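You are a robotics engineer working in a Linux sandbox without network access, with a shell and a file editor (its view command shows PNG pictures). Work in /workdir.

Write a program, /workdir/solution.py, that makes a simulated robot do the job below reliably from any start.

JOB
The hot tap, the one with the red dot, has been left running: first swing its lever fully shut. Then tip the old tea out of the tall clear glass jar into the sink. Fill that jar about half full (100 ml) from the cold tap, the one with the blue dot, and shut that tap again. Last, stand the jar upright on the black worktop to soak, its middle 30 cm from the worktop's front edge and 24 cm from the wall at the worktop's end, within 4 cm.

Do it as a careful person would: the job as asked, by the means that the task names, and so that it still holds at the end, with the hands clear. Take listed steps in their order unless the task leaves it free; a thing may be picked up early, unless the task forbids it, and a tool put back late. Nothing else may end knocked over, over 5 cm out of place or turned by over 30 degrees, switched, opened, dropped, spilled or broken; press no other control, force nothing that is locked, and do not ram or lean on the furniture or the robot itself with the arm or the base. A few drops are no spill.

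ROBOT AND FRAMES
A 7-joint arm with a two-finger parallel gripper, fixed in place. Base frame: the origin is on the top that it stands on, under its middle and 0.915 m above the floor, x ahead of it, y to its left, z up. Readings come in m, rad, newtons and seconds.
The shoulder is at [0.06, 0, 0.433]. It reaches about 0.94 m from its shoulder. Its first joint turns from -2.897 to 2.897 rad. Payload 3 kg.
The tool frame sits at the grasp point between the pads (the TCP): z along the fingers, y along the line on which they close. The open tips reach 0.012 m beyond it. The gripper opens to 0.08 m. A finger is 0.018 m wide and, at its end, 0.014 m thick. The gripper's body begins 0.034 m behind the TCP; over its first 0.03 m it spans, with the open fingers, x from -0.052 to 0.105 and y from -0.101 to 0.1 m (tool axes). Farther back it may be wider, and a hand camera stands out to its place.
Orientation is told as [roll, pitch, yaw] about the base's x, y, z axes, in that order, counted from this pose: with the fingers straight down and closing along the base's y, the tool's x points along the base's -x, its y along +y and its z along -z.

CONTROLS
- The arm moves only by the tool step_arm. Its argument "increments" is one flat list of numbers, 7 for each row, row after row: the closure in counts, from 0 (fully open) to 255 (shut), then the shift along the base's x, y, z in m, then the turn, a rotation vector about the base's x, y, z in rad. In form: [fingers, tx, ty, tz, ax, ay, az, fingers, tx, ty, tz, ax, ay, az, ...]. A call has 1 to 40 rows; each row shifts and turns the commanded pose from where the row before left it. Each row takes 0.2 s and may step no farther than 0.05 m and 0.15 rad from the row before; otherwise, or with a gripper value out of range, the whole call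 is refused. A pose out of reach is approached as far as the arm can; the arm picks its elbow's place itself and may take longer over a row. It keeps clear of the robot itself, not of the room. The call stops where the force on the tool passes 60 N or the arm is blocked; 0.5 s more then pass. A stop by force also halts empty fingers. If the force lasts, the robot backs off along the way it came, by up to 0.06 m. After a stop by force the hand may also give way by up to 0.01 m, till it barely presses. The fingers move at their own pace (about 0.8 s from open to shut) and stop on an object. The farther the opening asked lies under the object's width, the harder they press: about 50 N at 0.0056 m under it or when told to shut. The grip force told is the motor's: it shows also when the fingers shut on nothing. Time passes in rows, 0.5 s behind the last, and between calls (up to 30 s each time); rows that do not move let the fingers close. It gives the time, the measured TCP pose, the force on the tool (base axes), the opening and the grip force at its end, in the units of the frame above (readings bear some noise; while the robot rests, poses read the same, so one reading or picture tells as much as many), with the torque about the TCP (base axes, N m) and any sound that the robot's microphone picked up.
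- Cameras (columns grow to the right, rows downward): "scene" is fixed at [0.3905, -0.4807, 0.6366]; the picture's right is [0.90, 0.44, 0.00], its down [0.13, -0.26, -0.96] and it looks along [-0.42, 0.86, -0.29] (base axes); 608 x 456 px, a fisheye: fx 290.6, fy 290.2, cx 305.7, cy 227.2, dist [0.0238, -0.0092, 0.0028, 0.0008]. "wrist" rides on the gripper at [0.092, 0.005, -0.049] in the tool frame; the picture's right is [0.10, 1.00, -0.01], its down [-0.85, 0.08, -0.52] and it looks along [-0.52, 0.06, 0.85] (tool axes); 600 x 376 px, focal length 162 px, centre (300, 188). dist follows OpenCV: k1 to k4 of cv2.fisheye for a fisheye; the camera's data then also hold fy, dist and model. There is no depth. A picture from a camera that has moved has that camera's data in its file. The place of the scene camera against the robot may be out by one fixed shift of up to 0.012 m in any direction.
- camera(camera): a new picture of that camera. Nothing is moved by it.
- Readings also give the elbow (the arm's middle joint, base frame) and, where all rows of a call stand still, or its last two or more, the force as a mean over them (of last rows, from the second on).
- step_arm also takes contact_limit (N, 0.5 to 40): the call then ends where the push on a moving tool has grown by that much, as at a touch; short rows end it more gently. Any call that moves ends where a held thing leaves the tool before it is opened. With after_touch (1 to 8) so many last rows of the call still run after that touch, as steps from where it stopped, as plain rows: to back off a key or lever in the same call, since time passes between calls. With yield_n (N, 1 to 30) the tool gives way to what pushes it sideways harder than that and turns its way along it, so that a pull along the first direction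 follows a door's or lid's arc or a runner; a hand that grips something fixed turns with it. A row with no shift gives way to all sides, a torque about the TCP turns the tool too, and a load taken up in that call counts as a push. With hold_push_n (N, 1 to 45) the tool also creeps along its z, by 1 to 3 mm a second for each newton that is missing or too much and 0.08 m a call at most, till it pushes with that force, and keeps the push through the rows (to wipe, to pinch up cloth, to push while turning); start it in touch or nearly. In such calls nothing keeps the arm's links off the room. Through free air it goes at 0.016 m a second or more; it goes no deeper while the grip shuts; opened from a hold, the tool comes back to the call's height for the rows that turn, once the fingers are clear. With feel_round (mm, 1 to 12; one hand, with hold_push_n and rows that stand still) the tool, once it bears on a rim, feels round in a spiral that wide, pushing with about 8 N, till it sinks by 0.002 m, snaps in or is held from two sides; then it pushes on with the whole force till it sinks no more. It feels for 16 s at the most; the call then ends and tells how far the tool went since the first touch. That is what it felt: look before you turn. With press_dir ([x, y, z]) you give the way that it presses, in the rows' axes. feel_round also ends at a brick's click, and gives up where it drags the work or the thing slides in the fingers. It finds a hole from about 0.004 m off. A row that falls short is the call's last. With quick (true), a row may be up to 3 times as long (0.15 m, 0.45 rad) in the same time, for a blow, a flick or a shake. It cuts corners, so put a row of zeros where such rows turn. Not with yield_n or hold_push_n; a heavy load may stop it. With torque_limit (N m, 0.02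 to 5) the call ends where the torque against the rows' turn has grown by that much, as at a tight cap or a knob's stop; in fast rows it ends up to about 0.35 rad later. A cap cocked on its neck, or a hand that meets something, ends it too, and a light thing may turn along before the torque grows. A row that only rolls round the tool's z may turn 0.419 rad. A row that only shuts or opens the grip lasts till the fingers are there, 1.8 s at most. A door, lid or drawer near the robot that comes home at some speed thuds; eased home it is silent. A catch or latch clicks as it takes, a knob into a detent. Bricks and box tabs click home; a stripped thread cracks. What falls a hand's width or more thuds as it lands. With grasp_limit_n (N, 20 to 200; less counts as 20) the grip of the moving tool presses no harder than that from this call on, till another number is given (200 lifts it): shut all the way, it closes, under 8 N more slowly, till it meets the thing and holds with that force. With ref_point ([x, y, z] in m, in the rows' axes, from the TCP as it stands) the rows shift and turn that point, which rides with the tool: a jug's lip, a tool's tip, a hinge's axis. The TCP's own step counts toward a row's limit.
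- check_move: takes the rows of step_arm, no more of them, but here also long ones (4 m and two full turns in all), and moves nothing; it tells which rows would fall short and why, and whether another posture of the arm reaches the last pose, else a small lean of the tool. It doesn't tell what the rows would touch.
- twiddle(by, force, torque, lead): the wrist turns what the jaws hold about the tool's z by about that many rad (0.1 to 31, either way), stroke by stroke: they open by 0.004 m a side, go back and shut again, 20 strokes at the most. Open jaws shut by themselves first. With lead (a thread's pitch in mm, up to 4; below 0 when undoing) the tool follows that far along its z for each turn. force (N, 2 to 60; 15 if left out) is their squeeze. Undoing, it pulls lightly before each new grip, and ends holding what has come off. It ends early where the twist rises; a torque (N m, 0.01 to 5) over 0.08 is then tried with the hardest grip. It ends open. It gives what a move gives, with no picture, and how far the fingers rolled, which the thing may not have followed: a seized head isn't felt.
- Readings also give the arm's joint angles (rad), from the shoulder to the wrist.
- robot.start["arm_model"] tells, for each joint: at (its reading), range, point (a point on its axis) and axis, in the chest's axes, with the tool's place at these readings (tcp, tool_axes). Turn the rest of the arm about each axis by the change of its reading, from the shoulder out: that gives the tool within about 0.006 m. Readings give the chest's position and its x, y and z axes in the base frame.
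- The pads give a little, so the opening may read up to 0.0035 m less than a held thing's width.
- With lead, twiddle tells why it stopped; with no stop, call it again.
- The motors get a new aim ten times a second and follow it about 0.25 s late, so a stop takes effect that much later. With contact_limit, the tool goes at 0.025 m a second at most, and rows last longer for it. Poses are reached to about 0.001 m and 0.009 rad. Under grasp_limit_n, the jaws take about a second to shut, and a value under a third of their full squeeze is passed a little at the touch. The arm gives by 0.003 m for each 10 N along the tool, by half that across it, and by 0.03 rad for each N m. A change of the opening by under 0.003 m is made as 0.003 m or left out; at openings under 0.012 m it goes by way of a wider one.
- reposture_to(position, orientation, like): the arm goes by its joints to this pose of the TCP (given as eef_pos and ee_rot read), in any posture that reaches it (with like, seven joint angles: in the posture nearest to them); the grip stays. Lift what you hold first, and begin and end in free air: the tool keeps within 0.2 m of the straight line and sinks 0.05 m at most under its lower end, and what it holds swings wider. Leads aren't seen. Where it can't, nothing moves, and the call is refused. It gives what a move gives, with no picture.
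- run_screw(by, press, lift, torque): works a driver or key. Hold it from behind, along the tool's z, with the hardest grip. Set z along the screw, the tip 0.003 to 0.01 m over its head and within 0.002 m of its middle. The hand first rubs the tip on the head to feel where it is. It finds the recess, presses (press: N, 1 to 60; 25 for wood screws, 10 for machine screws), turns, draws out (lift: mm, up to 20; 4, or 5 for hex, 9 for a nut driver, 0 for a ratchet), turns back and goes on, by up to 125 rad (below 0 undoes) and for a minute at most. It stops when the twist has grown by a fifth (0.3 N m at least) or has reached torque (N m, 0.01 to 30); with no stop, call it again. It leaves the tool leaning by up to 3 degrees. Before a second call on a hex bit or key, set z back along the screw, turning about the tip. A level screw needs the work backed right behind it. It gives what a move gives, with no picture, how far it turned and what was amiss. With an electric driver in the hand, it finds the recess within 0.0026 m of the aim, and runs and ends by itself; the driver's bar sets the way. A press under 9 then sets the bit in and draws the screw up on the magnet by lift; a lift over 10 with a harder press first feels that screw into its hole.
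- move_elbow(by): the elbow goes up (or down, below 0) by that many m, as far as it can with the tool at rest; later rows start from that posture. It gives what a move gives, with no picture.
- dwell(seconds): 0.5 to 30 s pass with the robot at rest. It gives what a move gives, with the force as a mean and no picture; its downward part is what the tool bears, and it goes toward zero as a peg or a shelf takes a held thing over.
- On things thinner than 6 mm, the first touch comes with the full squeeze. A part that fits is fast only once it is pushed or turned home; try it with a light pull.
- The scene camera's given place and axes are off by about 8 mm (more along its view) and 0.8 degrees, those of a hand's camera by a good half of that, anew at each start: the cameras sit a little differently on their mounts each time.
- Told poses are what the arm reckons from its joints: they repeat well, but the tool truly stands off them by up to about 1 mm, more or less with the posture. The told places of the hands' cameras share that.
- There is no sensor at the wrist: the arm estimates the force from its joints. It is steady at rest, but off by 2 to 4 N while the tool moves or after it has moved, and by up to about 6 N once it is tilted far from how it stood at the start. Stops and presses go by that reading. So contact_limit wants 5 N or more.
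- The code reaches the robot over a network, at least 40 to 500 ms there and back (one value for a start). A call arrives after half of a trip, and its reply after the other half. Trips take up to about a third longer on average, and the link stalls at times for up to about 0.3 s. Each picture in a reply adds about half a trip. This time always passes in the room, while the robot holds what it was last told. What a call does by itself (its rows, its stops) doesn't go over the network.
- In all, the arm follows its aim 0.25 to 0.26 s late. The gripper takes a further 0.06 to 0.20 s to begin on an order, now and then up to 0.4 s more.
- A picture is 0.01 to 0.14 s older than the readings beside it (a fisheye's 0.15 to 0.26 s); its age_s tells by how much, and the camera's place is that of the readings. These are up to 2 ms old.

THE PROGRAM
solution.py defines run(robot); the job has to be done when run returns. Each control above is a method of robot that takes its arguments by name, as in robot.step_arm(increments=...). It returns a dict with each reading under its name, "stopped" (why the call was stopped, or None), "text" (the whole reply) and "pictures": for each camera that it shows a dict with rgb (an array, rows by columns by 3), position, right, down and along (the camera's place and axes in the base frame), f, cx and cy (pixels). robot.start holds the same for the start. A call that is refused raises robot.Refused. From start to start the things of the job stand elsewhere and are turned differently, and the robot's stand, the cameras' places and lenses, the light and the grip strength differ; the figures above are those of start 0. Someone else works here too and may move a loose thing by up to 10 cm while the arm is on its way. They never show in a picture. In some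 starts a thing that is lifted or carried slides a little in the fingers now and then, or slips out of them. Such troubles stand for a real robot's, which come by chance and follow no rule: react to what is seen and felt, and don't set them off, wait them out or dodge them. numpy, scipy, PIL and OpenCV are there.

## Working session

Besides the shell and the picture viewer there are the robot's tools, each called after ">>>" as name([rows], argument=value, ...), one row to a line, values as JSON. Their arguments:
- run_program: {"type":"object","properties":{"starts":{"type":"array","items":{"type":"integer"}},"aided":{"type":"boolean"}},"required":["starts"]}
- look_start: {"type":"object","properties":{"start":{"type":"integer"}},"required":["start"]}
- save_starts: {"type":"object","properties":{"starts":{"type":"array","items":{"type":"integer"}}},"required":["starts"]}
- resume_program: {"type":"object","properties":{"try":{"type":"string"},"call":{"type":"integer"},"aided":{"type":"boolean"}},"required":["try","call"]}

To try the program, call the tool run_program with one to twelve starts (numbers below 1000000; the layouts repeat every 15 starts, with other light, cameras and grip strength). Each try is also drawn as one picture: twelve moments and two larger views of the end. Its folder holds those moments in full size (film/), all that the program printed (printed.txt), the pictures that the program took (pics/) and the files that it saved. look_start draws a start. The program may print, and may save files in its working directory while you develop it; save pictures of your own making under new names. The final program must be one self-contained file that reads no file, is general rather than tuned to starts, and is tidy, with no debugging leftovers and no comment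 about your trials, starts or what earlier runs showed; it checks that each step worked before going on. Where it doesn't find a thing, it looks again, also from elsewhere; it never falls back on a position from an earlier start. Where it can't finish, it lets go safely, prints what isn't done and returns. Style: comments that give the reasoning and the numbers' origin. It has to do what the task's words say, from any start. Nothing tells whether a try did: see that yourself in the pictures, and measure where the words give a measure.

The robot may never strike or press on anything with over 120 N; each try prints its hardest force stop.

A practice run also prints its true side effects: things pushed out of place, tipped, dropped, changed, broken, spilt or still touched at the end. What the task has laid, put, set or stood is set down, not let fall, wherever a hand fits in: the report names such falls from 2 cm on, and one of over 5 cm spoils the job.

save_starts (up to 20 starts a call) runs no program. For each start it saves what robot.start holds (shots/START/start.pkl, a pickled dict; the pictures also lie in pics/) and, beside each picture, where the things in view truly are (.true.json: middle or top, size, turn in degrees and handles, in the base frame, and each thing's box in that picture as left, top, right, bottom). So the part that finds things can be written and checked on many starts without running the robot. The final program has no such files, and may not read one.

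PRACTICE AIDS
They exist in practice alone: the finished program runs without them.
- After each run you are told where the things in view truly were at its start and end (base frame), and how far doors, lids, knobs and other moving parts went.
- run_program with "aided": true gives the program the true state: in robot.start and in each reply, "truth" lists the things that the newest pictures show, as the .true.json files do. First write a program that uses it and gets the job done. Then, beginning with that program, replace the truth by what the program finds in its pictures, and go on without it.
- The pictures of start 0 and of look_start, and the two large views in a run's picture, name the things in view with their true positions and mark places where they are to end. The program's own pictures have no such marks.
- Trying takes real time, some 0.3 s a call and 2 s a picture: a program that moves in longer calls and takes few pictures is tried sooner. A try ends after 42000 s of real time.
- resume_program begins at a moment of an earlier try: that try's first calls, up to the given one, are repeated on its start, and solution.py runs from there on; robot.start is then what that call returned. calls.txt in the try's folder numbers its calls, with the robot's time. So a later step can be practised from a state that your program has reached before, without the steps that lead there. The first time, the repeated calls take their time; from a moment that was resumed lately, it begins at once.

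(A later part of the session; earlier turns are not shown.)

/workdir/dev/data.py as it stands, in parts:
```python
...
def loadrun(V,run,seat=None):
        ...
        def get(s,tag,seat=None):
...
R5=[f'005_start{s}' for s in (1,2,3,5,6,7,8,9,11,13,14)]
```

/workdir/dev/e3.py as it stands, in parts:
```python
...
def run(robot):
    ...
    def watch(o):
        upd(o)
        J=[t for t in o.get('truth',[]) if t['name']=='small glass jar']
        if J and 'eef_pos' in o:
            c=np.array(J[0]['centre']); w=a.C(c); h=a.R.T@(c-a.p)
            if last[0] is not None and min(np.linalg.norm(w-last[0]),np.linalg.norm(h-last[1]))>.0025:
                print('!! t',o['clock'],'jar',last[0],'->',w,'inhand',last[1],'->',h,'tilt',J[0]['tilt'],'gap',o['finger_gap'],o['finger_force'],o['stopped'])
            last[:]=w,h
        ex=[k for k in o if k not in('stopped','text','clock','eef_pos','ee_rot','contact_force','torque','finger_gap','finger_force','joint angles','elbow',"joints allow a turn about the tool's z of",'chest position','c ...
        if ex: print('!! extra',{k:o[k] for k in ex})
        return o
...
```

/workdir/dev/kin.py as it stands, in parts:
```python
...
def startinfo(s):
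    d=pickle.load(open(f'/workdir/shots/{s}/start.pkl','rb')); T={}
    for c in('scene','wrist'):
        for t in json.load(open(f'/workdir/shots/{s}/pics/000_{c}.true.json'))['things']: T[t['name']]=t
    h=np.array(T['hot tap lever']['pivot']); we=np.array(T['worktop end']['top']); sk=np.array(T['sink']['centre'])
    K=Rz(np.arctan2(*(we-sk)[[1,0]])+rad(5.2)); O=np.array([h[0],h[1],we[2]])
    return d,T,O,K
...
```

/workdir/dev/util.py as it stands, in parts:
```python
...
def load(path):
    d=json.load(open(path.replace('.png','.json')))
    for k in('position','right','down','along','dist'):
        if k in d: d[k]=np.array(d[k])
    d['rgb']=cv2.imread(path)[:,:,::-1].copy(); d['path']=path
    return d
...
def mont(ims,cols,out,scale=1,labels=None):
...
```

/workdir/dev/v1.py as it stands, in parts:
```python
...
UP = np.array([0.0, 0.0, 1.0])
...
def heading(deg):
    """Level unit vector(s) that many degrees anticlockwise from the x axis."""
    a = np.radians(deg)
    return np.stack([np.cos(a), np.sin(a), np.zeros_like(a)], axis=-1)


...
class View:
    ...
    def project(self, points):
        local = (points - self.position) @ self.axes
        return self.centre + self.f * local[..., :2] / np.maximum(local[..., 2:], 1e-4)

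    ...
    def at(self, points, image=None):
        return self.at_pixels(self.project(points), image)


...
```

View /workdir/dev/a.png

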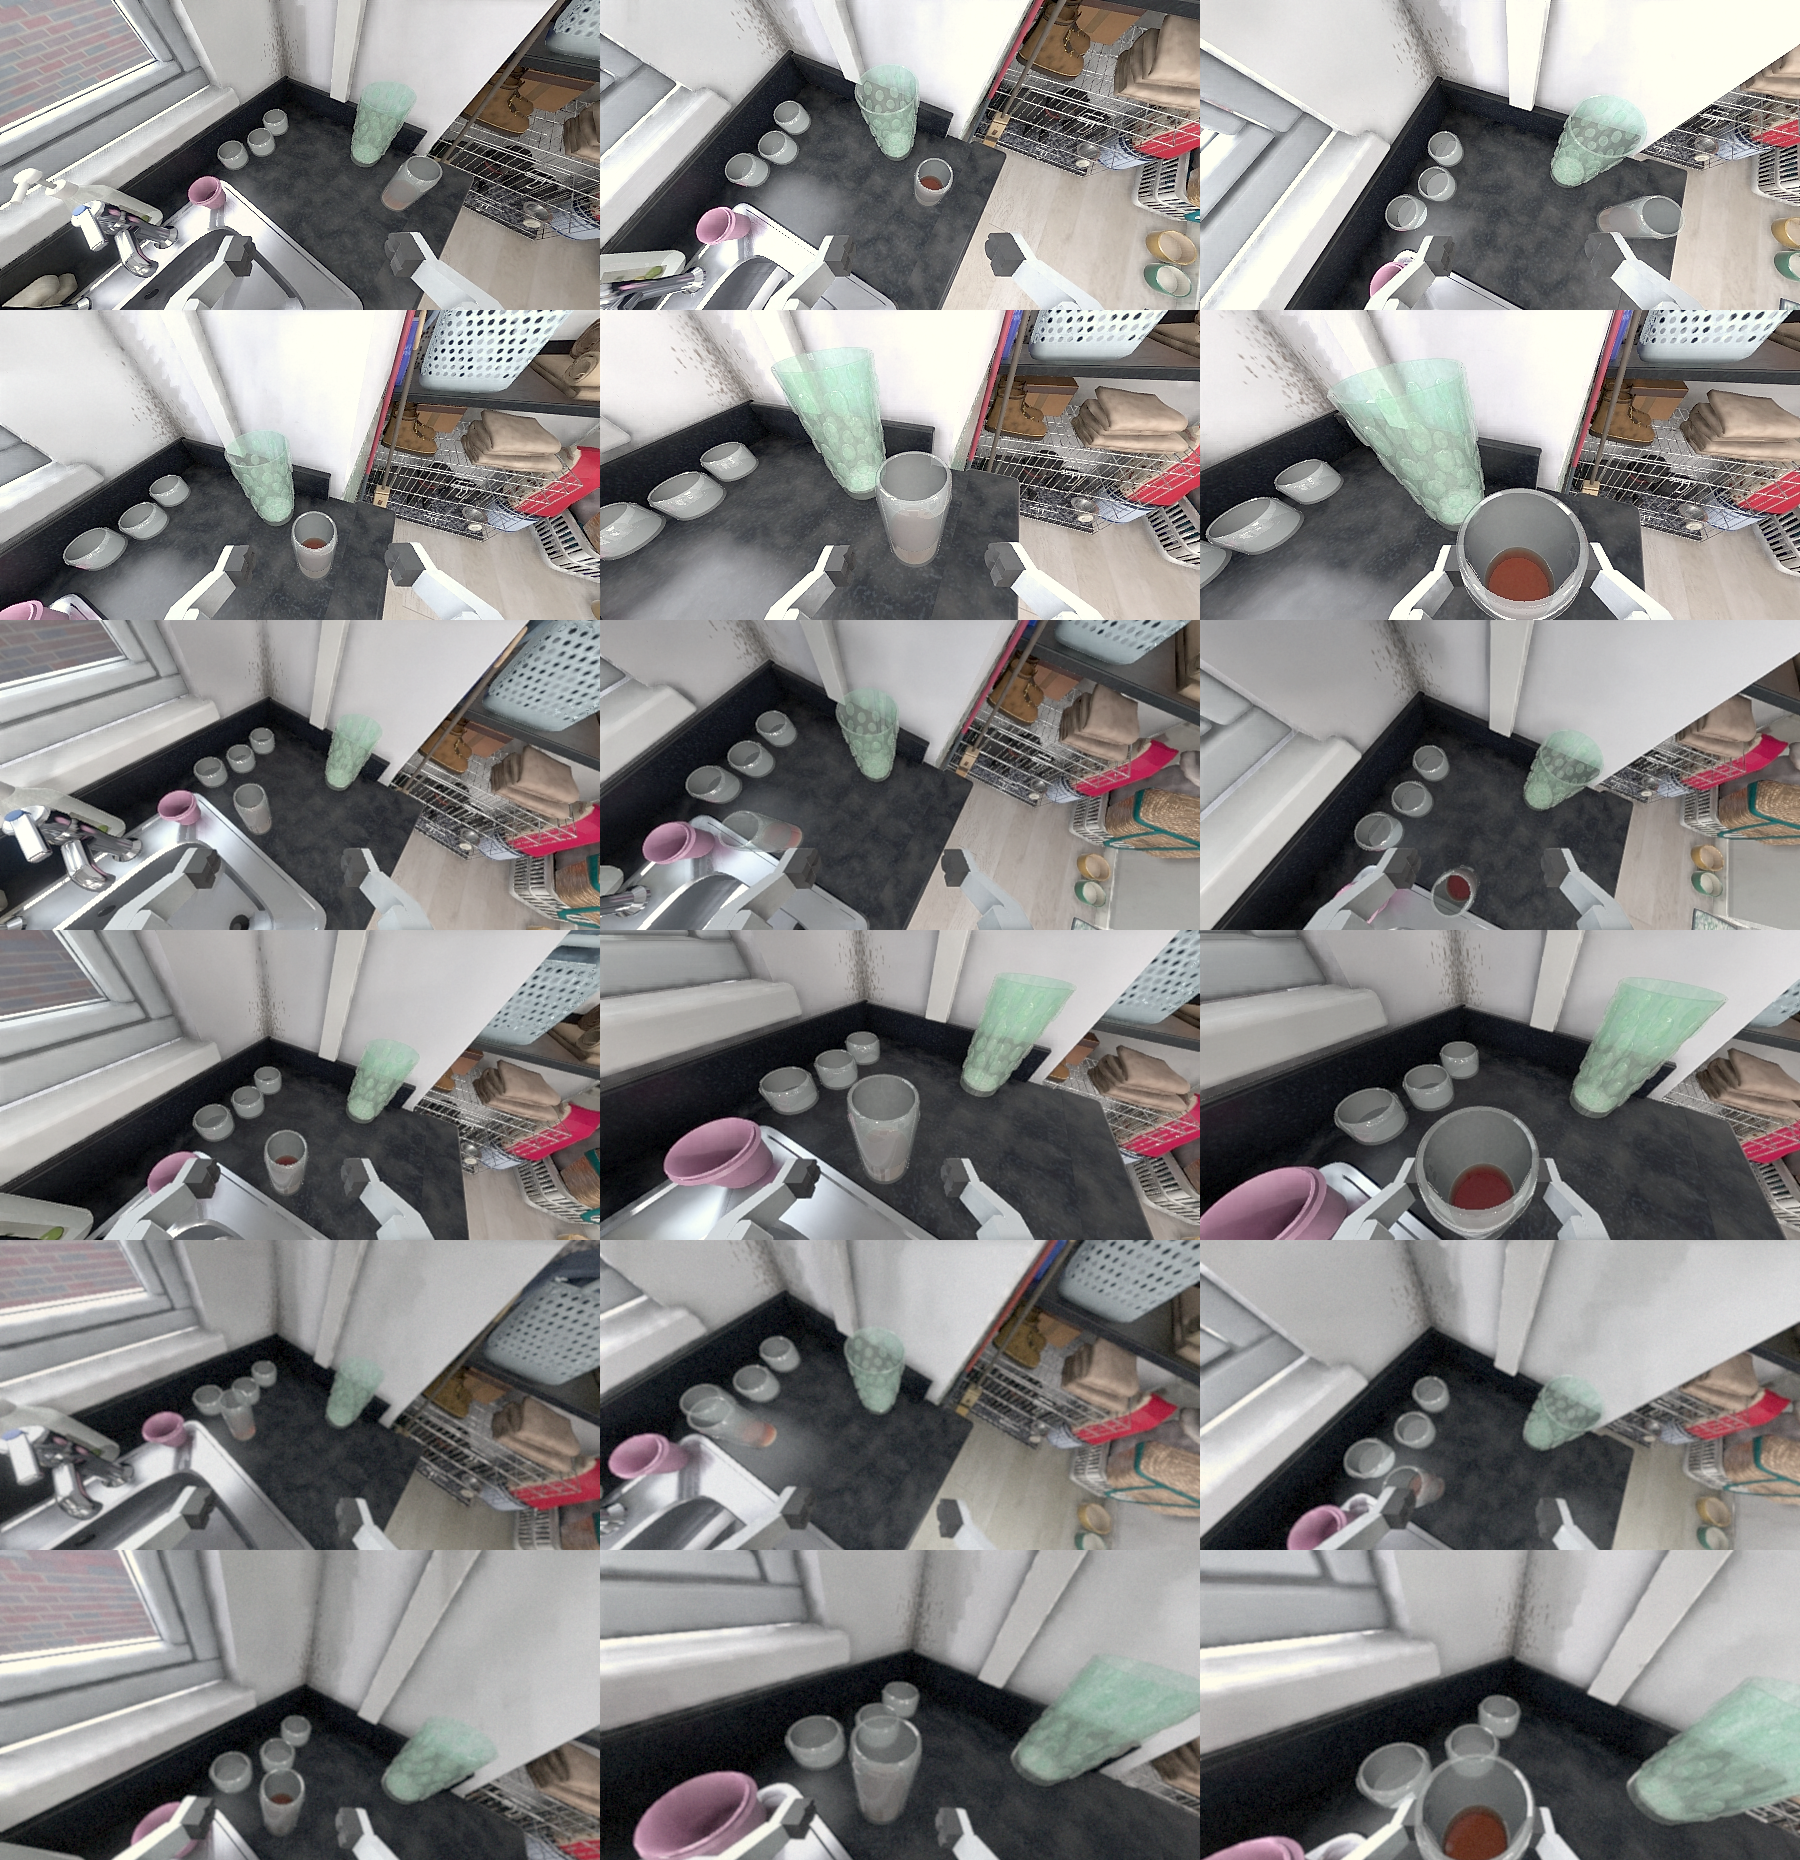

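```bash
cd /workdir/dev
cat > t4.py <<'E'
import v1 as V, pickle, time, cv2
from data import *
np.set_printoptions(precision=1)
S,DD=pickle.load(open('seats.pkl','rb'))
def dark_edge(views,line,outward,distances,heights):
    grid=distances[:,None,None,None]*outward+heights[:,None,None]*V.UP+line
    score=0
    for view in views:
        step=view.at(grid+.004*outward)-view.at(grid-.004*outward)
        score=score+np.nan_to_num(step).clip(-1.5,1.5).mean(-1)
    i,j=np.unravel_index(score.argmax(),score.shape)
    return distances[i],heights[j],score[i,j]/len(views)
X,Y=np.eye(3)[:2]
for run in R5:
    r=loadrun(V,run,S[run]); vs=r.get('survey'); t=time.time()
    f=dark_edge(vs,np.linspace(.38,.63,26)[:,None]*X,-Y,np.arange(.25,.7,.001),np.arange(-.03,.03,.002))
    w=dark_edge(vs,np.linspace(-.28,.05,26)[:,None]*Y,X,np.arange(.5,1.1,.001),np.arange(.02,.13,.002))
    print(run[4:],np.array(f)*1000,np.array(w)*1000,vs[0].T['small glass jar']['size'],'%.2f'%(time.time()-t))
ims=[]
for run in ['005_start2','005_start7','005_start14']:
    r=loadrun(V,run,S[run])
    for v in r.get('pre')[:1]+r.get('pre')[-1:]+r.get('grasp')[:1]+r.get('prefill'):
        c=v.project(v.jar+[0,0,.02 if v.tag=='pre' else .057]); n=170;k=2.6
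        im=cv2.getRectSubPix((255*(v.rgb.clip(0,255)/255)**.7).astype(np.uint8),(n,n),tuple(c)); im=cv2.resize(im,None,fx=k,fy=k,interpolation=cv2.INTER_CUBIC)
        for rr,z,col in ((.03,-.0575,(255,0,0)),(.03,0,(255,255,0)),(.028,.0575,(0,255,0)),(.025,.0575,(0,255,255))):
            for p in (v.project(v.jar+rr*V.heading(np.arange(0,360,15.))+z*V.UP)-c+n/2)*k-.5: cv2.circle(im,(int(round(p[0])),int(round(p[1]))),1,col,-1)
        ims.append(im)
util.mont(ims,4,'a.png',1)
E
python t4.py; cat ../runs/008_start{1,6,26,27}/out.txt
```

```text
start1 [457.   -6.  673.6] [711.   70.  570.9] [0.06, 0.06, 0.115] 0.54
start2 [456.  -4. 602.] [712.   66.  545.9] [0.06, 0.06, 0.115] 0.36
start3 [456.   -4.  663.4] [713.   68.  439.7] [0.06, 0.06, 0.115] 0.40
start5 [455.   -4.  744.3] [712.   68.  477.2] [0.06, 0.06, 0.115] 0.37
start6 [456.   -6.  572.2] [710.   72.  468.7] [0.06, 0.06, 0.115] 0.41
start7 [455.   -6.  638.8] [714.   68.  455.7] [0.06, 0.06, 0.115] 0.41
start8 [456.   -6.  570.6] [711.   70.  455.7] [0.06, 0.06, 0.115] 0.47
start9 [455.   -8.  773.4] [712.   68.  467.2] [0.06, 0.06, 0.115] 0.41
start11 [457.   -6.  561.9] [711.   68.  481.5] [0.06, 0.06, 0.115] 0.44
start13 [453.   -2.  537.7] [708.   74.  347.5] [0.06, 0.06, 0.115] 0.40
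start14 [452.   -4.  558.8] [709.   74.  417.6] [0.06, 0.06, 0.115] 0.50
t 65.9 lift2 jar [ 421. -330.   57.] [ 422. -328.   63.] hand [-18.   1.   2.] [-51.  -0.  10.] tilt 1 gap 0.0575 52.6  
t 17.7 lift1 jar [ 404. -306.   57.] [ 409. -303.   58.] hand [-18.   1.   3.] [-55.   1.  14.] tilt 0 gap 0.056 29.3  
t 19.4 hub jar [ 409. -303.   58.] [ 354. -256.   64.] hand [-55.   1.  14.] [-49.   2.  36.] tilt 30 gap 0.0559 28.8  
t 21.6 sink jar [ 354. -256.   64.] [ 159. -187.   64.] hand [-49.   2.  36.] [-41.   2.  46.] tilt 43 gap 0.0557 27.8  
t 35.8 unpour jar [ 192. -183.  100.] [ 160. -188.   63.] hand [-40.   1.  45.] [-44.   1.  47.] tilt 44 gap 0.054 29.1  
t 42.7 down1 jar [ 460. -317.   66.] [ 475. -314.   40.] hand [-43.   1.  48.] [-17.  -0.  60.] tilt 79 gap 0.053 26.8  
t 44.7 down1 jar [ 475. -314.   40.] [ 471. -308.   30.] hand [-17.  -0.  60.] [-27.  -6.  60.] tilt 90 gap 0.08 0.0  
t 55.5 in2 jar [ 471. -308.   30.] [ 480. -306.   29.] hand [-49.   1.  69.] [-44.   1.  17.] tilt 90 gap 0.08 0.0  
lost
t 19.1 lift1 jar [ 457. -377.   58.] [ 456. -377.   71.] hand [-16.  -1.   3.] [-43.  -1.   7.] tilt 0 gap 0.0588 38.6  
t 55.0 pre2 jar [ 419. -329.   57.] [ 445. -404.   58.] hand [-129.    1.   93.] [-22.  79.  57.] tilt 0 gap 0.0796 0.1  
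t 56.6 pre2 jar [ 445. -404.   58.] [ 448. -413.   58.] hand [-22.  79.  57.] [-130.   88.   85.] tilt 0 gap 0.0796 0.2  
t 18.9 lift1 jar [ 501. -223.   57.] [ 499. -224.   70.] hand [-18.  -0.   2.] [-44.   0.   4.] tilt 0 gap 0.0587 31.9  
```

View /workdir/dev/a.png

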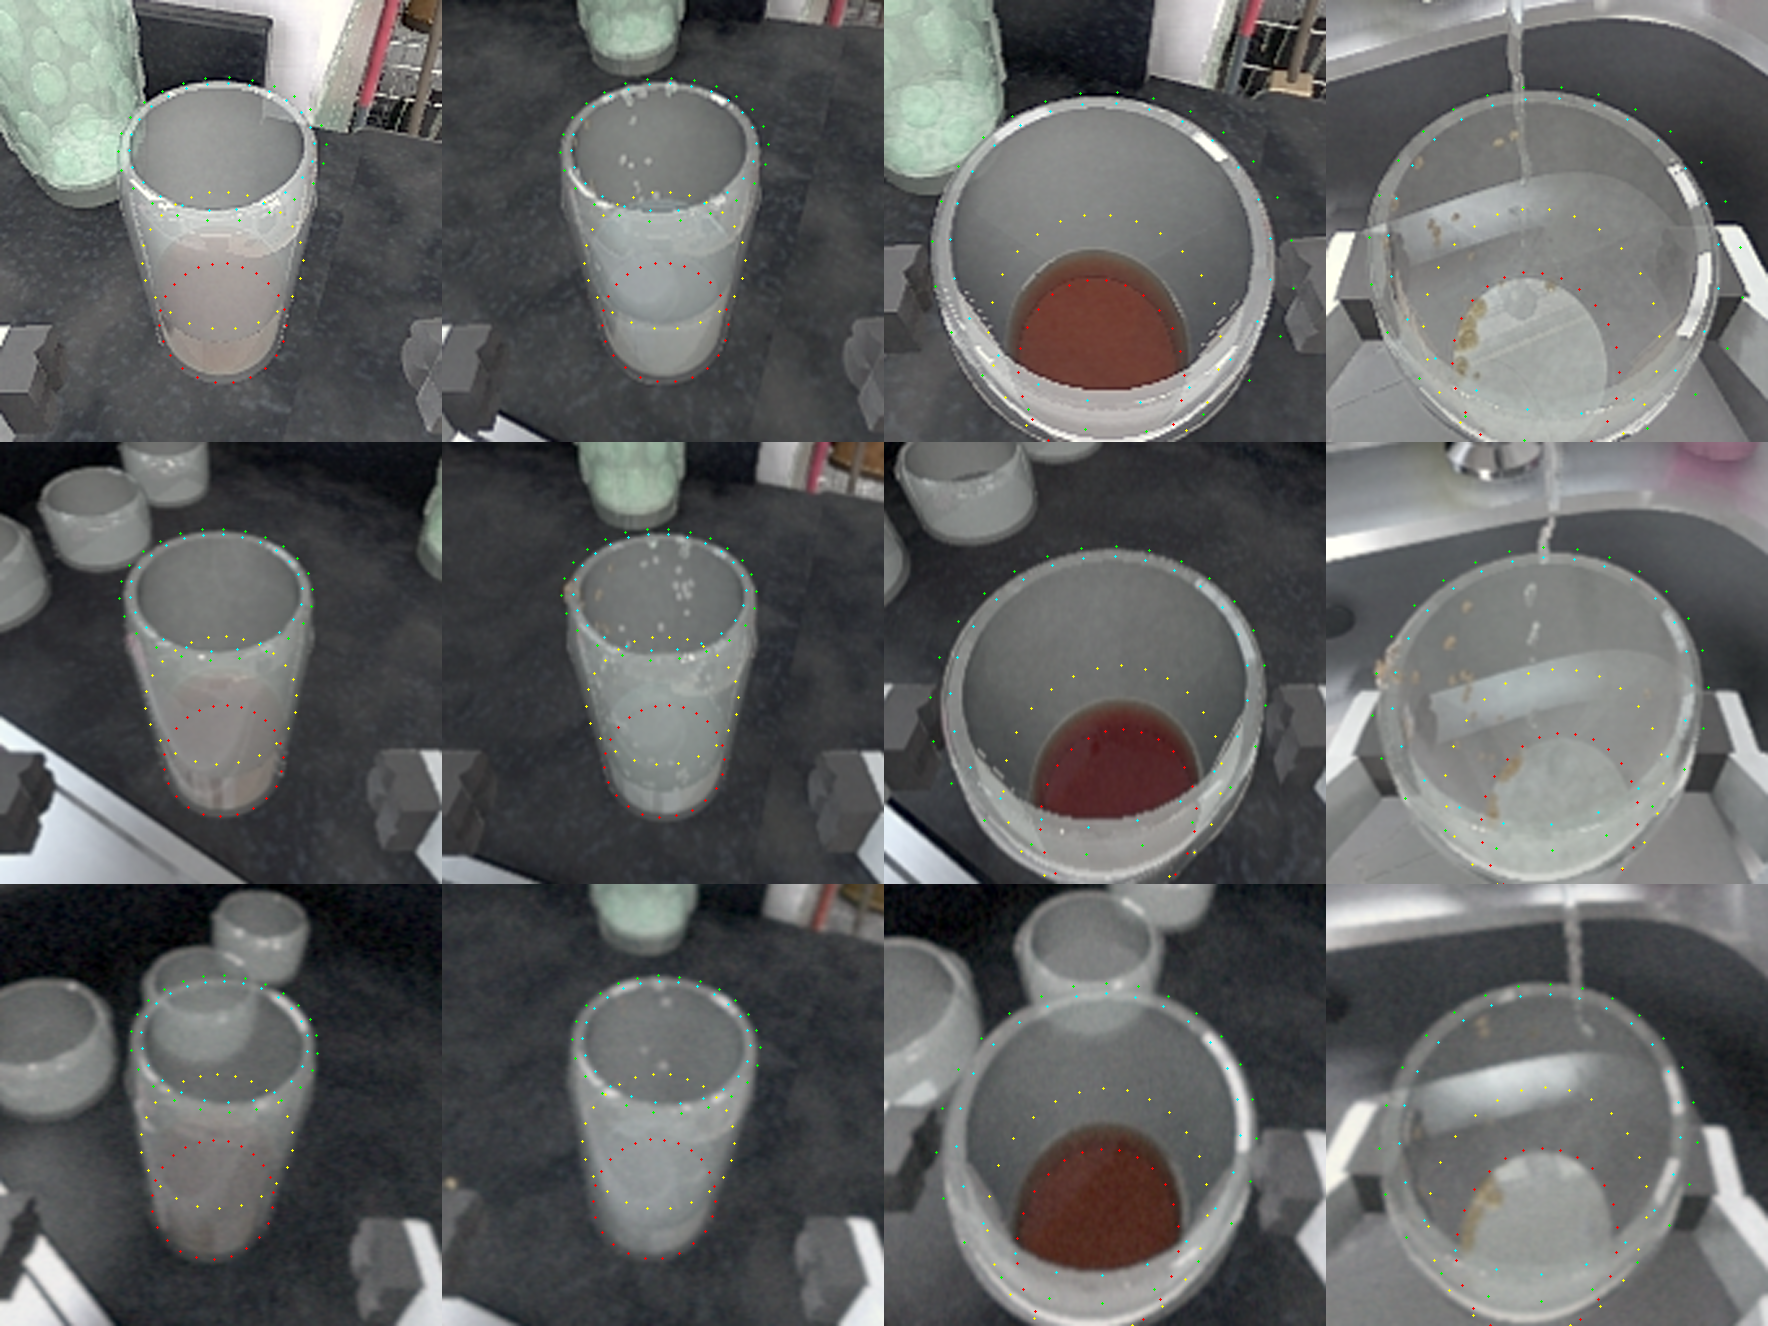

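```bash
cd /workdir/dev; cat > v2.py <<'E'
from v1 import *
JAR_RADIUS=.03; JAR_HEIGHT=.115; MOUTH_RADIUS=.0245; RIM_RADIUS=.027
def contrast(view, centres, outward, radius, band):
    step = view.at(centres + (radius - band) * outward) - view.at(centres + (radius + band) * outward)
    return np.tanh(np.nan_to_num(step) / SOFT).mean(axis=-1)
SOFT=.15
def jar_parts(view, mouths, band):
    mouths = mouths[:, None]
    sight = view.position - mouths
    near = np.degrees(np.arctan2(sight[..., 1], sight[..., 0]))
    flank = np.degrees(np.arccos(np.minimum(JAR_RADIUS / np.hypot(sight[..., 0], sight[..., 1]), 1)))
    spread = np.linspace(-1, 1, 12)
    body = mouths - np.linspace(0.025, JAR_HEIGHT - 0.008, 12)[:, None] * UP
    return np.array([
        -contrast(view, mouths, heading(near + 80 * spread), MOUTH_RADIUS, band),
        -contrast(view, mouths, heading(near + 180 + 85 * spread), MOUTH_RADIUS, min(band,.0012)),
        contrast(view, mouths, heading(near + 180 + 85 * spread), RIM_RADIUS, band),
        contrast(view, body, heading(near + flank), JAR_RADIUS, band),
        contrast(view, body, heading(near - flank), JAR_RADIUS, band),
        contrast(view, mouths - JAR_HEIGHT * UP, heading(near + 0.9 * flank * spread), JAR_RADIUS-.001, band)])
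def lattice(centre, span, step):
    axes = [np.arange(-round(s / step), round(s / step) + 1) * step for s in span]
    return centre + np.stack(np.meshgrid(*axes), axis=-1).reshape(-1, 3)
E
cat > t5.py <<'E'
import v2 as V, pickle, time, cv2, sys
from data import *
from multiprocessing import Pool
np.set_printoptions(precision=2)
S,DD=pickle.load(open('seats.pkl','rb'))
def one(run):
    r=loadrun(V,run,S[run]); out=run[4:].ljust(8)
    sv=r.get('survey'); hi=r.get('high'); pre=r.get('pre')
    for vs in (sv,sv[:1],hi[:1],pre[:1],pre[-1:]):
        G=V.lattice([.53,-.19,.115],[.16,.26,0],.003)
        P=np.mean([V.jar_parts(v,G,.0025) for v in vs],0); sc=P.mean(0); i=sc.argmax()
        far=np.linalg.norm((G-vs[0].jar)[:,:2],axis=1)>.03
        out+=' | %.2f %.2f %3.0f'%(sc[~far].max(),sc[far].max(),1000*np.linalg.norm((G[i]-vs[0].jar)[:2]))
    return out
with Pool(4) as p: print('\n'.join(p.map(one,R5)))
E
nproc; time python t5.py
```

```text
2
start1   | 0.72 0.34   1 | 0.80 0.35   1 | 0.90 0.38   1 | 0.79 0.35   1 | 0.35 0.35  20
start2   | 0.79 0.34   3 | 0.78 0.35   3 | 0.97 0.53   3 | 0.88 0.43   3 | 0.74 0.41   4
start3   | 0.25 0.37 201 | 0.44 0.36   1 | 0.97 0.37   1 | 0.87 0.50   1 | 0.85 0.34   2
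start5   | 0.77 0.36   2 | 0.92 0.36   2 | 0.97 0.40   2 | 0.82 0.37   2 | 0.74 0.36   3
start6   | 0.58 0.36   1 | 0.96 0.37   1 | 0.95 0.35   1 | 0.92 0.34   1 | 0.92 0.35   0
start7   | 0.63 0.36   3 | 0.90 0.36   3 | 0.84 0.33   3 | 0.85 0.37   3 | 0.76 0.40   2
start8   | 0.29 0.36 264 | 0.11 0.35 271 | 0.96 0.36   1 | 0.92 0.38   1 | 0.79 0.37   1
start9   | 0.58 0.35   2 | 0.77 0.37   2 | 0.85 0.43   2 | 0.78 0.32   2 | 0.87 0.49   4
start11  | 0.35 0.37 379 | 0.30 0.39 378 | 0.91 0.35   2 | 0.86 0.34   1 | 0.78 0.50   1
start13  | 0.22 0.35 439 | 0.09 0.36 241 | 0.81 0.42   3 | 0.80 0.41   2 | 0.81 0.35   3
start14  | 0.55 0.35   2 | 0.70 0.35   2 | 0.82 0.50   2 | 0.82 0.34   2 | 0.80 0.34   2
real	0m11.342s
user	0m16.841s
sys	0m3.286s
```

```bash
cd /workdir/dev; cat > t4.py <<'E'
import v2 as V, pickle, time, cv2
from data import *
np.set_printoptions(precision=3)
S,DD=pickle.load(open('seats.pkl','rb'))
ims=[]
for run in ['005_start3','005_start8','005_start11','005_start13']:
    r=loadrun(V,run,S[run])
    print(run,[v.jar for v in r.get('survey')])
    for v in r.get('survey')+(loadrun(V,'005_start1',S['005_start1']).get('pre')[-1:]):
        c=v.project(v.jar); n=140;k=1.7
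        im=cv2.getRectSubPix((255*(v.rgb.clip(0,255)/255)**.7).astype(np.uint8),(n,n),tuple(c)); im=cv2.resize(im,None,fx=k,fy=k,interpolation=cv2.INTER_CUBIC)
        ims.append(im)
util.mont(ims,4,'a.png',1)
from kin import startinfo
for s in range(15):
    d,T,O,K=startinfo(s); print(s,K.T@(np.array(T['small glass jar']['centre'])-O) if 'small glass jar' in T else None,K.T@(np.array([.06,0,.433])-O),K.T@(np.array(d['eef_pos'])-O),round(np.degrees(np.arctan2(K[1,0],K[0,0]))),np.round(d['ee_rot'],2))
print(T['hot tap lever'])
E
python t4.py
```

```text
005_start3 [array([ 0.459, -0.351,  0.057]), array([ 0.459, -0.351,  0.057]), array([ 0.459, -0.351,  0.057])]
005_start8 [array([ 0.415, -0.397,  0.057]), array([ 0.415, -0.397,  0.057]), array([ 0.415, -0.397,  0.057])]
005_start11 [array([ 0.457, -0.378,  0.058]), array([ 0.457, -0.378,  0.058]), array([ 0.457, -0.378,  0.058])]
005_start13 [array([ 0.472, -0.408,  0.058]), array([ 0.472, -0.408,  0.058]), array([ 0.472, -0.408,  0.058])]
0 [ 0.5089 -0.217   0.057 ] [-0.2573 -0.2452  0.438 ] [-0.0827  0.001   0.2844] 6 [ 0.  0. -0.]
1 [ 0.4459 -0.2153  0.057 ] [-0.2663 -0.2744  0.443 ] [ 0.1029 -0.4409  0.306 ] 47 [ 0. -0.  0.]
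2 [ 0.5625 -0.3402  0.057 ] [-0.2946 -0.2755  0.441 ] [ 0.0398 -0.4929  0.3221] 39 [0. 0. 0.]
3 [ 0.4592 -0.3514  0.057 ] [-0.3169 -0.2634  0.447 ] [ 0.1671 -0.3118  0.3341] 50 [0. 0. 0.]
4 [ 0.4311 -0.1429  0.058 ] [-0.3359 -0.2657  0.44  ] [ 0.1012 -0.7256  0.3466] 50 [0. 0. 0.]
5 [ 0.424  -0.1836  0.058 ] [-0.2755 -0.251   0.445 ] [-0.095  -0.0123  0.3603] 4 [ 0.  0. -0.]
6 [ 0.4034 -0.3044  0.057 ] [-0.2334 -0.2089  0.442 ] [ 0.0733 -0.0206  0.346 ] 4 [ 0.  0. -0.]
7 [ 0.3964 -0.1577  0.057 ] [-0.3114 -0.1998  0.443 ] [ 0.0463 -0.4508  0.3126] -4 [ 0.  0. -0.]
8 [ 0.4152 -0.3971  0.057 ] [-0.3808 -0.2169  0.445 ] [-0.0878 -0.0107  0.3613] -3 [0. 0. 0.]
9 [ 0.4267 -0.1132  0.057 ] [-0.3054 -0.2081  0.446 ] [ 0.0988 -0.2923  0.308 ] -6 [-0.  0.  0.]
10 [ 0.3951 -0.1661  0.057 ] [-0.2945 -0.2867  0.441 ] [ 0.042  -0.0786  0.405 ] 40 [0. 0. 0.]
11 [ 0.457 -0.378  0.058] [-0.3215 -0.2835  0.445 ] [ 0.0331 -0.1132  0.3272] 52 [0. 0. 0.]
12 [ 0.5015 -0.223   0.057 ] [-0.2359 -0.2067  0.446 ] [ 0.1529 -0.4647  0.34  ] -3 [ 0.  0. -0.]
13 [ 0.4722 -0.4076  0.058 ] [-0.2934 -0.2907  0.443 ] [ 0.1458 -0.1714  0.3438] 49 [0. 0. 0.]
14 [ 0.4173 -0.0802  0.058 ] [-0.2615 -0.2104  0.448 ] [ 0.1764 -0.1907  0.3527] 3 [0. 0. 0.]
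{'name': 'hot tap lever', 'centre': [0.316, 0.218, 0.128], 'handles': [[0.348, 0.184, 0.14]], 'moves': 'turns', 'axis': [0.0, 0.0, 1.0], 'pivot': [0.31, 0.224, 0.119], 'now': 40.0, 'shut_open': [0.0, 90.0], 'box': [407, 0, 500, 61]}
```

View /workdir/dev/a.png

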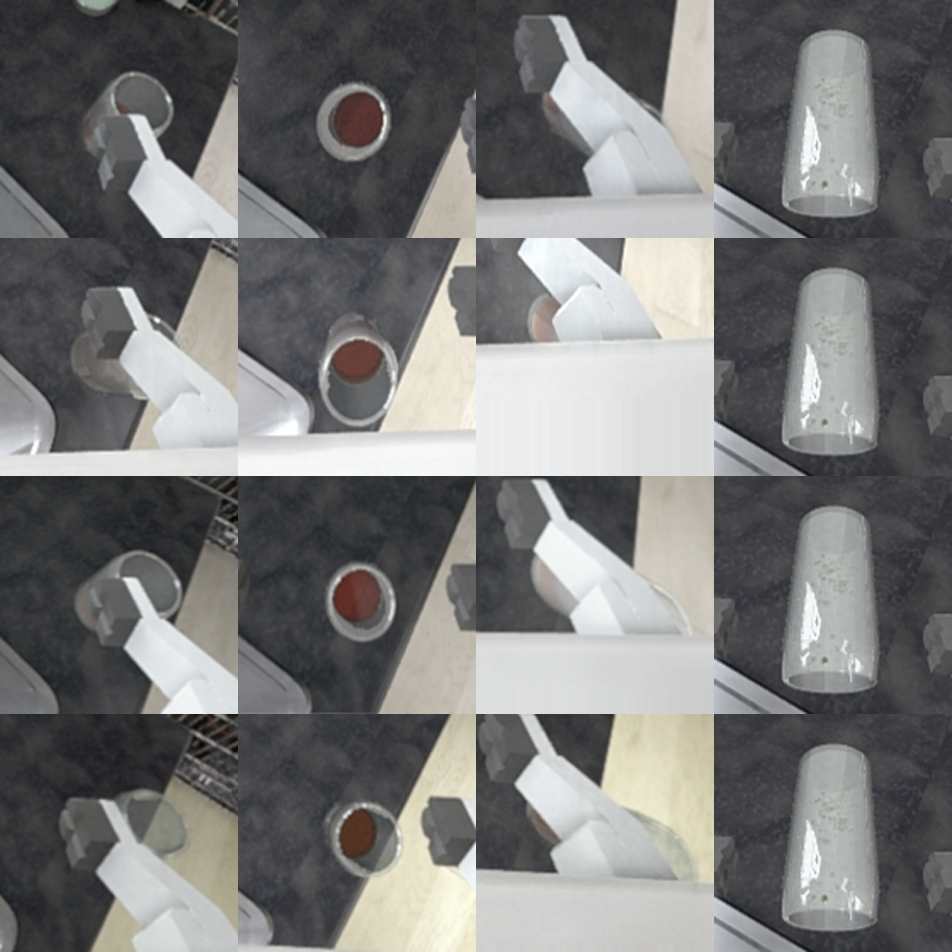

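```bash
cd /workdir/dev; cat >> v2.py <<'E'
def ring_score(view, mouths, band):
    mouths = mouths[:, None]
    sight = view.position - mouths
    near = np.degrees(np.arctan2(sight[..., 1], sight[..., 0]))
    far=heading(near + np.linspace(95, 265, 16))
    return (-2*contrast(view, mouths, heading(np.arange(0, 360, 10.)), MOUTH_RADIUS, band)+contrast(view, mouths, far, RIM_RADIUS, band))/3
def best(score, centre, span, step):
    for k in range(3):
        G=lattice(centre,span,step); s=score(G,max(step*.8,BAND)); centre=G[s.argmax()]
        if k==0: q=s.max()
        span=[2*step]*3; step/=2.5
    return centre,q,s.max()
BAND=.0008
E
cat > t5.py <<'E'
import v2 as V, pickle, time, cv2, sys
from data import *
from multiprocessing import Pool
np.set_printoptions(precision=1)
S,DD=pickle.load(open('seats.pkl','rb'))
def one(run):
    r=loadrun(V,run,S[run.replace('008','005')]); out=[]
    for v in r.get('high pre post grasp held emptied prefill fill filled down'):
        if v.jar is None or v.T['small glass jar']['tilt']>3: continue
        true=v.jar+[0,0,.0575]; t=time.time(); tea=0
        if v.tag in('high','pre','post'):
            m,q,q2=V.best(lambda G,b:V.jar_parts(v,G,b).mean(0),true+[.011,.02,.002],[.05,.05,0],.003)
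        else:
            if np.linalg.norm(v.jar-v.tcp)>.08: continue
            m,q,q2=V.best(lambda G,b:V.ring_score(v,G,b),v.tcp+[0,0,.025],[.018,.018,.028],.0015)
            P=m-[0,0,.095]+np.array([.005,.01,.015])[:,None,None]*V.heading(np.arange(0,360,30.))
            red=v.at(P,np.log((v.rgb[...,0]+10)/(v.rgb[...,1]+10))); tea=(red>.2).mean()
        out.append((run,v.tag,1000*(m-true),q,q2,time.time()-t,tea,v.T['small glass jar']))
    return out
with Pool(2) as p: O=sum(p.map(one,R5+['008_start1','008_start6','008_start11','008_start13']),[])
for tag in 'high pre post grasp held emptied prefill fill filled down'.split():
    o=[x for x in O if x[1]==tag]; e=np.array([x[2] for x in o])
    print(tag,len(o),'mean',e.mean(0),'sd',e.std(0),'max',abs(e).max(0),'q %.2f %.2f q2 %.2f %.2f t %.2f'%(min(x[3] for x in o),np.median([x[3] for x in o]),min(x[4] for x in o),np.median([x[4] for x in o]),np.mean([x[5] for x in o])),sorted(set(round(float(x[6]),1) for x in o)))
for x in O:
    if abs(x[2]).max()>5: print(x[:5],x[7]['tilt'])
print(O[0][7],O[-1][7])
from kin import startinfo
print([round((np.degrees(np.arctan2(*(K.T@np.array(d['pictures']['scene']['along']))[[1,0]])))) for d,T,O,K in map(startinfo,range(20))])
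E
time python t5.py
```

```text
high 30 mean [ 2.   1.3 -4.3] sd [1.4 0.9 1.7] max [4.5 2.8 6.4] q 0.74 0.83 q2 0.76 0.85 t 0.03 [0.0]
pre 40 mean [ 1.6  0.9 -1.7] sd [1.8 1.  1.2] max [5.  2.6 3.3] q 0.61 0.71 q2 0.71 0.85 t 0.03 [0.0]
post 28 mean [ 1.5  0.8 -1.8] sd [1.5 0.9 1.1] max [3.4 2.1 3.3] q 0.63 0.72 q2 0.74 0.86 t 0.03 [0.0]
grasp 30 mean [ 1.2  0.6 -2. ] sd [0.7 0.7 0.7] max [2.5 2.  3.3] q 0.76 0.89 q2 0.84 0.91 t 0.20 [0.0, 0.2, 0.5, 0.7, 0.8, 0.9, 1.0]
held 89 mean [ 0.8  0.6 -1.5] sd [1.  0.9 0.8] max [3.1 2.9 3.5] q 0.44 0.74 q2 0.45 0.75 t 0.18 [0.0, 0.2, 0.4, 0.5, 0.6, 0.7, 0.8, 0.9, 1.0]
emptied 13 mean [ 0.   1.2 -1.2] sd [0.8 1.  0.7] max [1.4 3.1 2.1] q 0.42 0.61 q2 0.43 0.63 t 0.18 [0.0]
prefill 12 mean [ 0.2  0.7 -0.9] sd [1.1 0.6 0.7] max [3.4 1.5 2. ] q 0.58 0.69 q2 0.60 0.69 t 0.19 [0.0]
fill 9 mean [ 0.2  0.4 -1.7] sd [1.4 0.6 0.7] max [4.  1.4 2.7] q 0.34 0.45 q2 0.37 0.50 t 0.18 [0.0]
filled 9 mean [ 0.5  0.3 -1.1] sd [1.  0.5 0.6] max [2.9 1.  1.9] q 0.56 0.68 q2 0.59 0.68 t 0.18 [0.0]
down 27 mean [ 0.6  0.3 -1.4] sd [0.8 0.8 0.8] max [2.9 2.1 2.6] q 0.68 0.74 q2 0.69 0.75 t 0.19 [0.0]
('005_start1', 'high', array([ 4. ,  2.8, -5.2]), np.float32(0.87401795), np.float32(0.88293904)) 0
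('005_start2', 'high', array([ 1.8,  2.6, -5.9]), np.float32(0.7829237), np.float32(0.9071358)) 0
('005_start2', 'high', array([ 1. ,  1.9, -5.2]), np.float32(0.78842753), np.float32(0.8496657)) 0
('005_start2', 'high', array([ 1.8,  1.9, -6.4]), np.float32(0.74649364), np.float32(0.8825999)) 0
('005_start3', 'high', array([ 2.8,  1.2, -5.2]), np.float32(0.8638709), np.float32(0.8463338)) 0
('005_start3', 'high', array([ 2.8,  1.2, -5.2]), np.float32(0.86791927), np.float32(0.8577838)) 0
('005_start5', 'high', array([ 1.8,  2.4, -6.4]), np.float32(0.7576451), np.float32(0.85976076)) 0
('005_start5', 'high', array([ 3.3,  0.9, -6.4]), np.float32(0.7801852), np.float32(0.79838777)) 0
('005_start5', 'high', array([ 3.3,  0.7, -6.4]), np.float32(0.8636964), np.float32(0.84799105)) 0
('005_start6', 'high', array([ 4.5,  0.7, -6.4]), np.float32(0.928663), np.float32(0.8056608)) 0
('005_start8', 'high', array([ 4. ,  2.4, -6.4]), np.float32(0.8095123), np.float32(0.82994765)) 0
('005_start8', 'high', array([ 3.6,  1.9, -5.9]), np.float32(0.7929043), np.float32(0.80983394)) 0
('005_start13', 'high', array([ 3.3,  2.4, -5.2]), np.float32(0.73754376), np.float32(0.7570486)) 0
('005_start13', 'high', array([ 2.8,  2.4, -5.2]), np.float32(0.7580907), np.float32(0.77111554)) 0
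('008_start1', 'pre', array([ 5. ,  1.9, -2.8]), np.float32(0.7524996), np.float32(0.8439145)) 0
{'name': 'small glass jar', 'centre': [0.504, 0.56, 0.047], 'size': [0.06, 0.06, 0.115], 'yaw': 101.0, 'tilt': 0, 'foot_top_z': [-0.01, 0.105]} {'name': 'small glass jar', 'centre': [0.464, 0.667, 0.088], 'size': [0.06, 0.06, 0.115], 'yaw': 10.0, 'tilt': 0, 'foot_top_z': [0.03, 0.146]}
[110, 2, -7, 43, 18, 105, 76, 111, 111, 71, 47, -9, 4, 103, 109, 71, 116, 112, 94, 45]
real	0m29.681s
user	0m45.820s
sys	0m4.255s
```

```bash
cd /workdir/dev; grep -l check_move *.py; grep -h -i -m3 "fall short\|would" ../runs/*/printed.txt | cut -c1-600 | head -5; cat > t6.py <<'E'
import v2 as V, pickle, time, cv2, sys
from data import *
np.set_printoptions(precision=1)
S,DD=pickle.load(open('seats.pkl','rb'))
ds=np.arange(-.003,.0031,.0002); acc={'pre':0,'high':0,'grasp':0}
for run in R5:
    r=loadrun(V,run,S[run])
    for v in r.get('high pre grasp'):
        if v.jar is None or v.T['small glass jar']['tilt']>3: continue
        row=[]
        for d in ds:
            V.JAR_RADIUS=.03+d;V.MOUTH_RADIUS=.0245+d;V.RIM_RADIUS=.027+d
            row.append(V.jar_parts(v,(v.jar+[0,0,.0575])[None],.0008)[:,0])
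        acc[v.tag]=acc[v.tag]+np.array(row)
for k,a in acc.items(): print(k,1000*ds[a.argmax(0)])
E
python t6.py; grep -h "^t " ../runs/005_start14/printed.txt | sed 's/err.*q \[/q [/' | sed -n '14,24p'
```

```text
pre [-0.4 -1.2  0.2 -0.4 -0.2 -2.2]
high [-0.6 -1.4  0.2 -1.4 -0.2 -1.6]
grasp [-1.  -0.8  0.   0.  -0.2  1.6]
t 31.4 at [ 0.1505 -0.2499  0.2202] q [-0.422, 0.318, -0.003, 2.506, 1.304, 1.199, 0.337]
t 33.0 at [ 0.3297 -0.3     0.2506] q [-0.365, 0.449, 0.068, 2.194, 1.829, 0.965, 0.515]
t 34.5 at [ 0.4597 -0.3595  0.2499] q [-0.229, 0.693, 0.014, 1.71, 1.627, 0.614, 0.962]
t 36.4 at [ 0.4507 -0.1807  0.2498] q [-0.026, 0.635, 0.147, 1.782, 2.124, 0.323, 0.682]
t 38.1 at [ 0.363  -0.1243  0.1997] q [-0.133, 0.639, 0.159, 2.138, 2.311, 1.033, 0.211]
t 39.5 at [ 0.3704 -0.1179  0.0999] q [-0.115, 0.92, 0.14, 1.96, 2.323, 1.098, 0.119]
t 42.6 at [ 0.4137 -0.0828  0.0829] q [-0.052, 1.033, 0.162, 1.761, 2.36, 1.009, 0.15]
t 45.8 at [ 0.4146 -0.0823  0.0994] q [-0.054, 0.99, 0.168, 1.789, 2.36, 0.991, 0.152]
t 48.2 at [ 0.2938 -0.1533  0.1073] q [-0.192, 0.834, 0.07, 2.161, 2.093, 1.258, 0.066]
t 50.8 at [ 0.1409 -0.2099  0.08  ] q [-0.206, 0.86, -0.185, 2.351, 1.712, 1.515, -1.084]
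t 55.3 at [ 0.1404 -0.2094  0.0801] q [-0.166, 0.864, -0.216, 2.354, 1.731, 1.538, -2.222]
```

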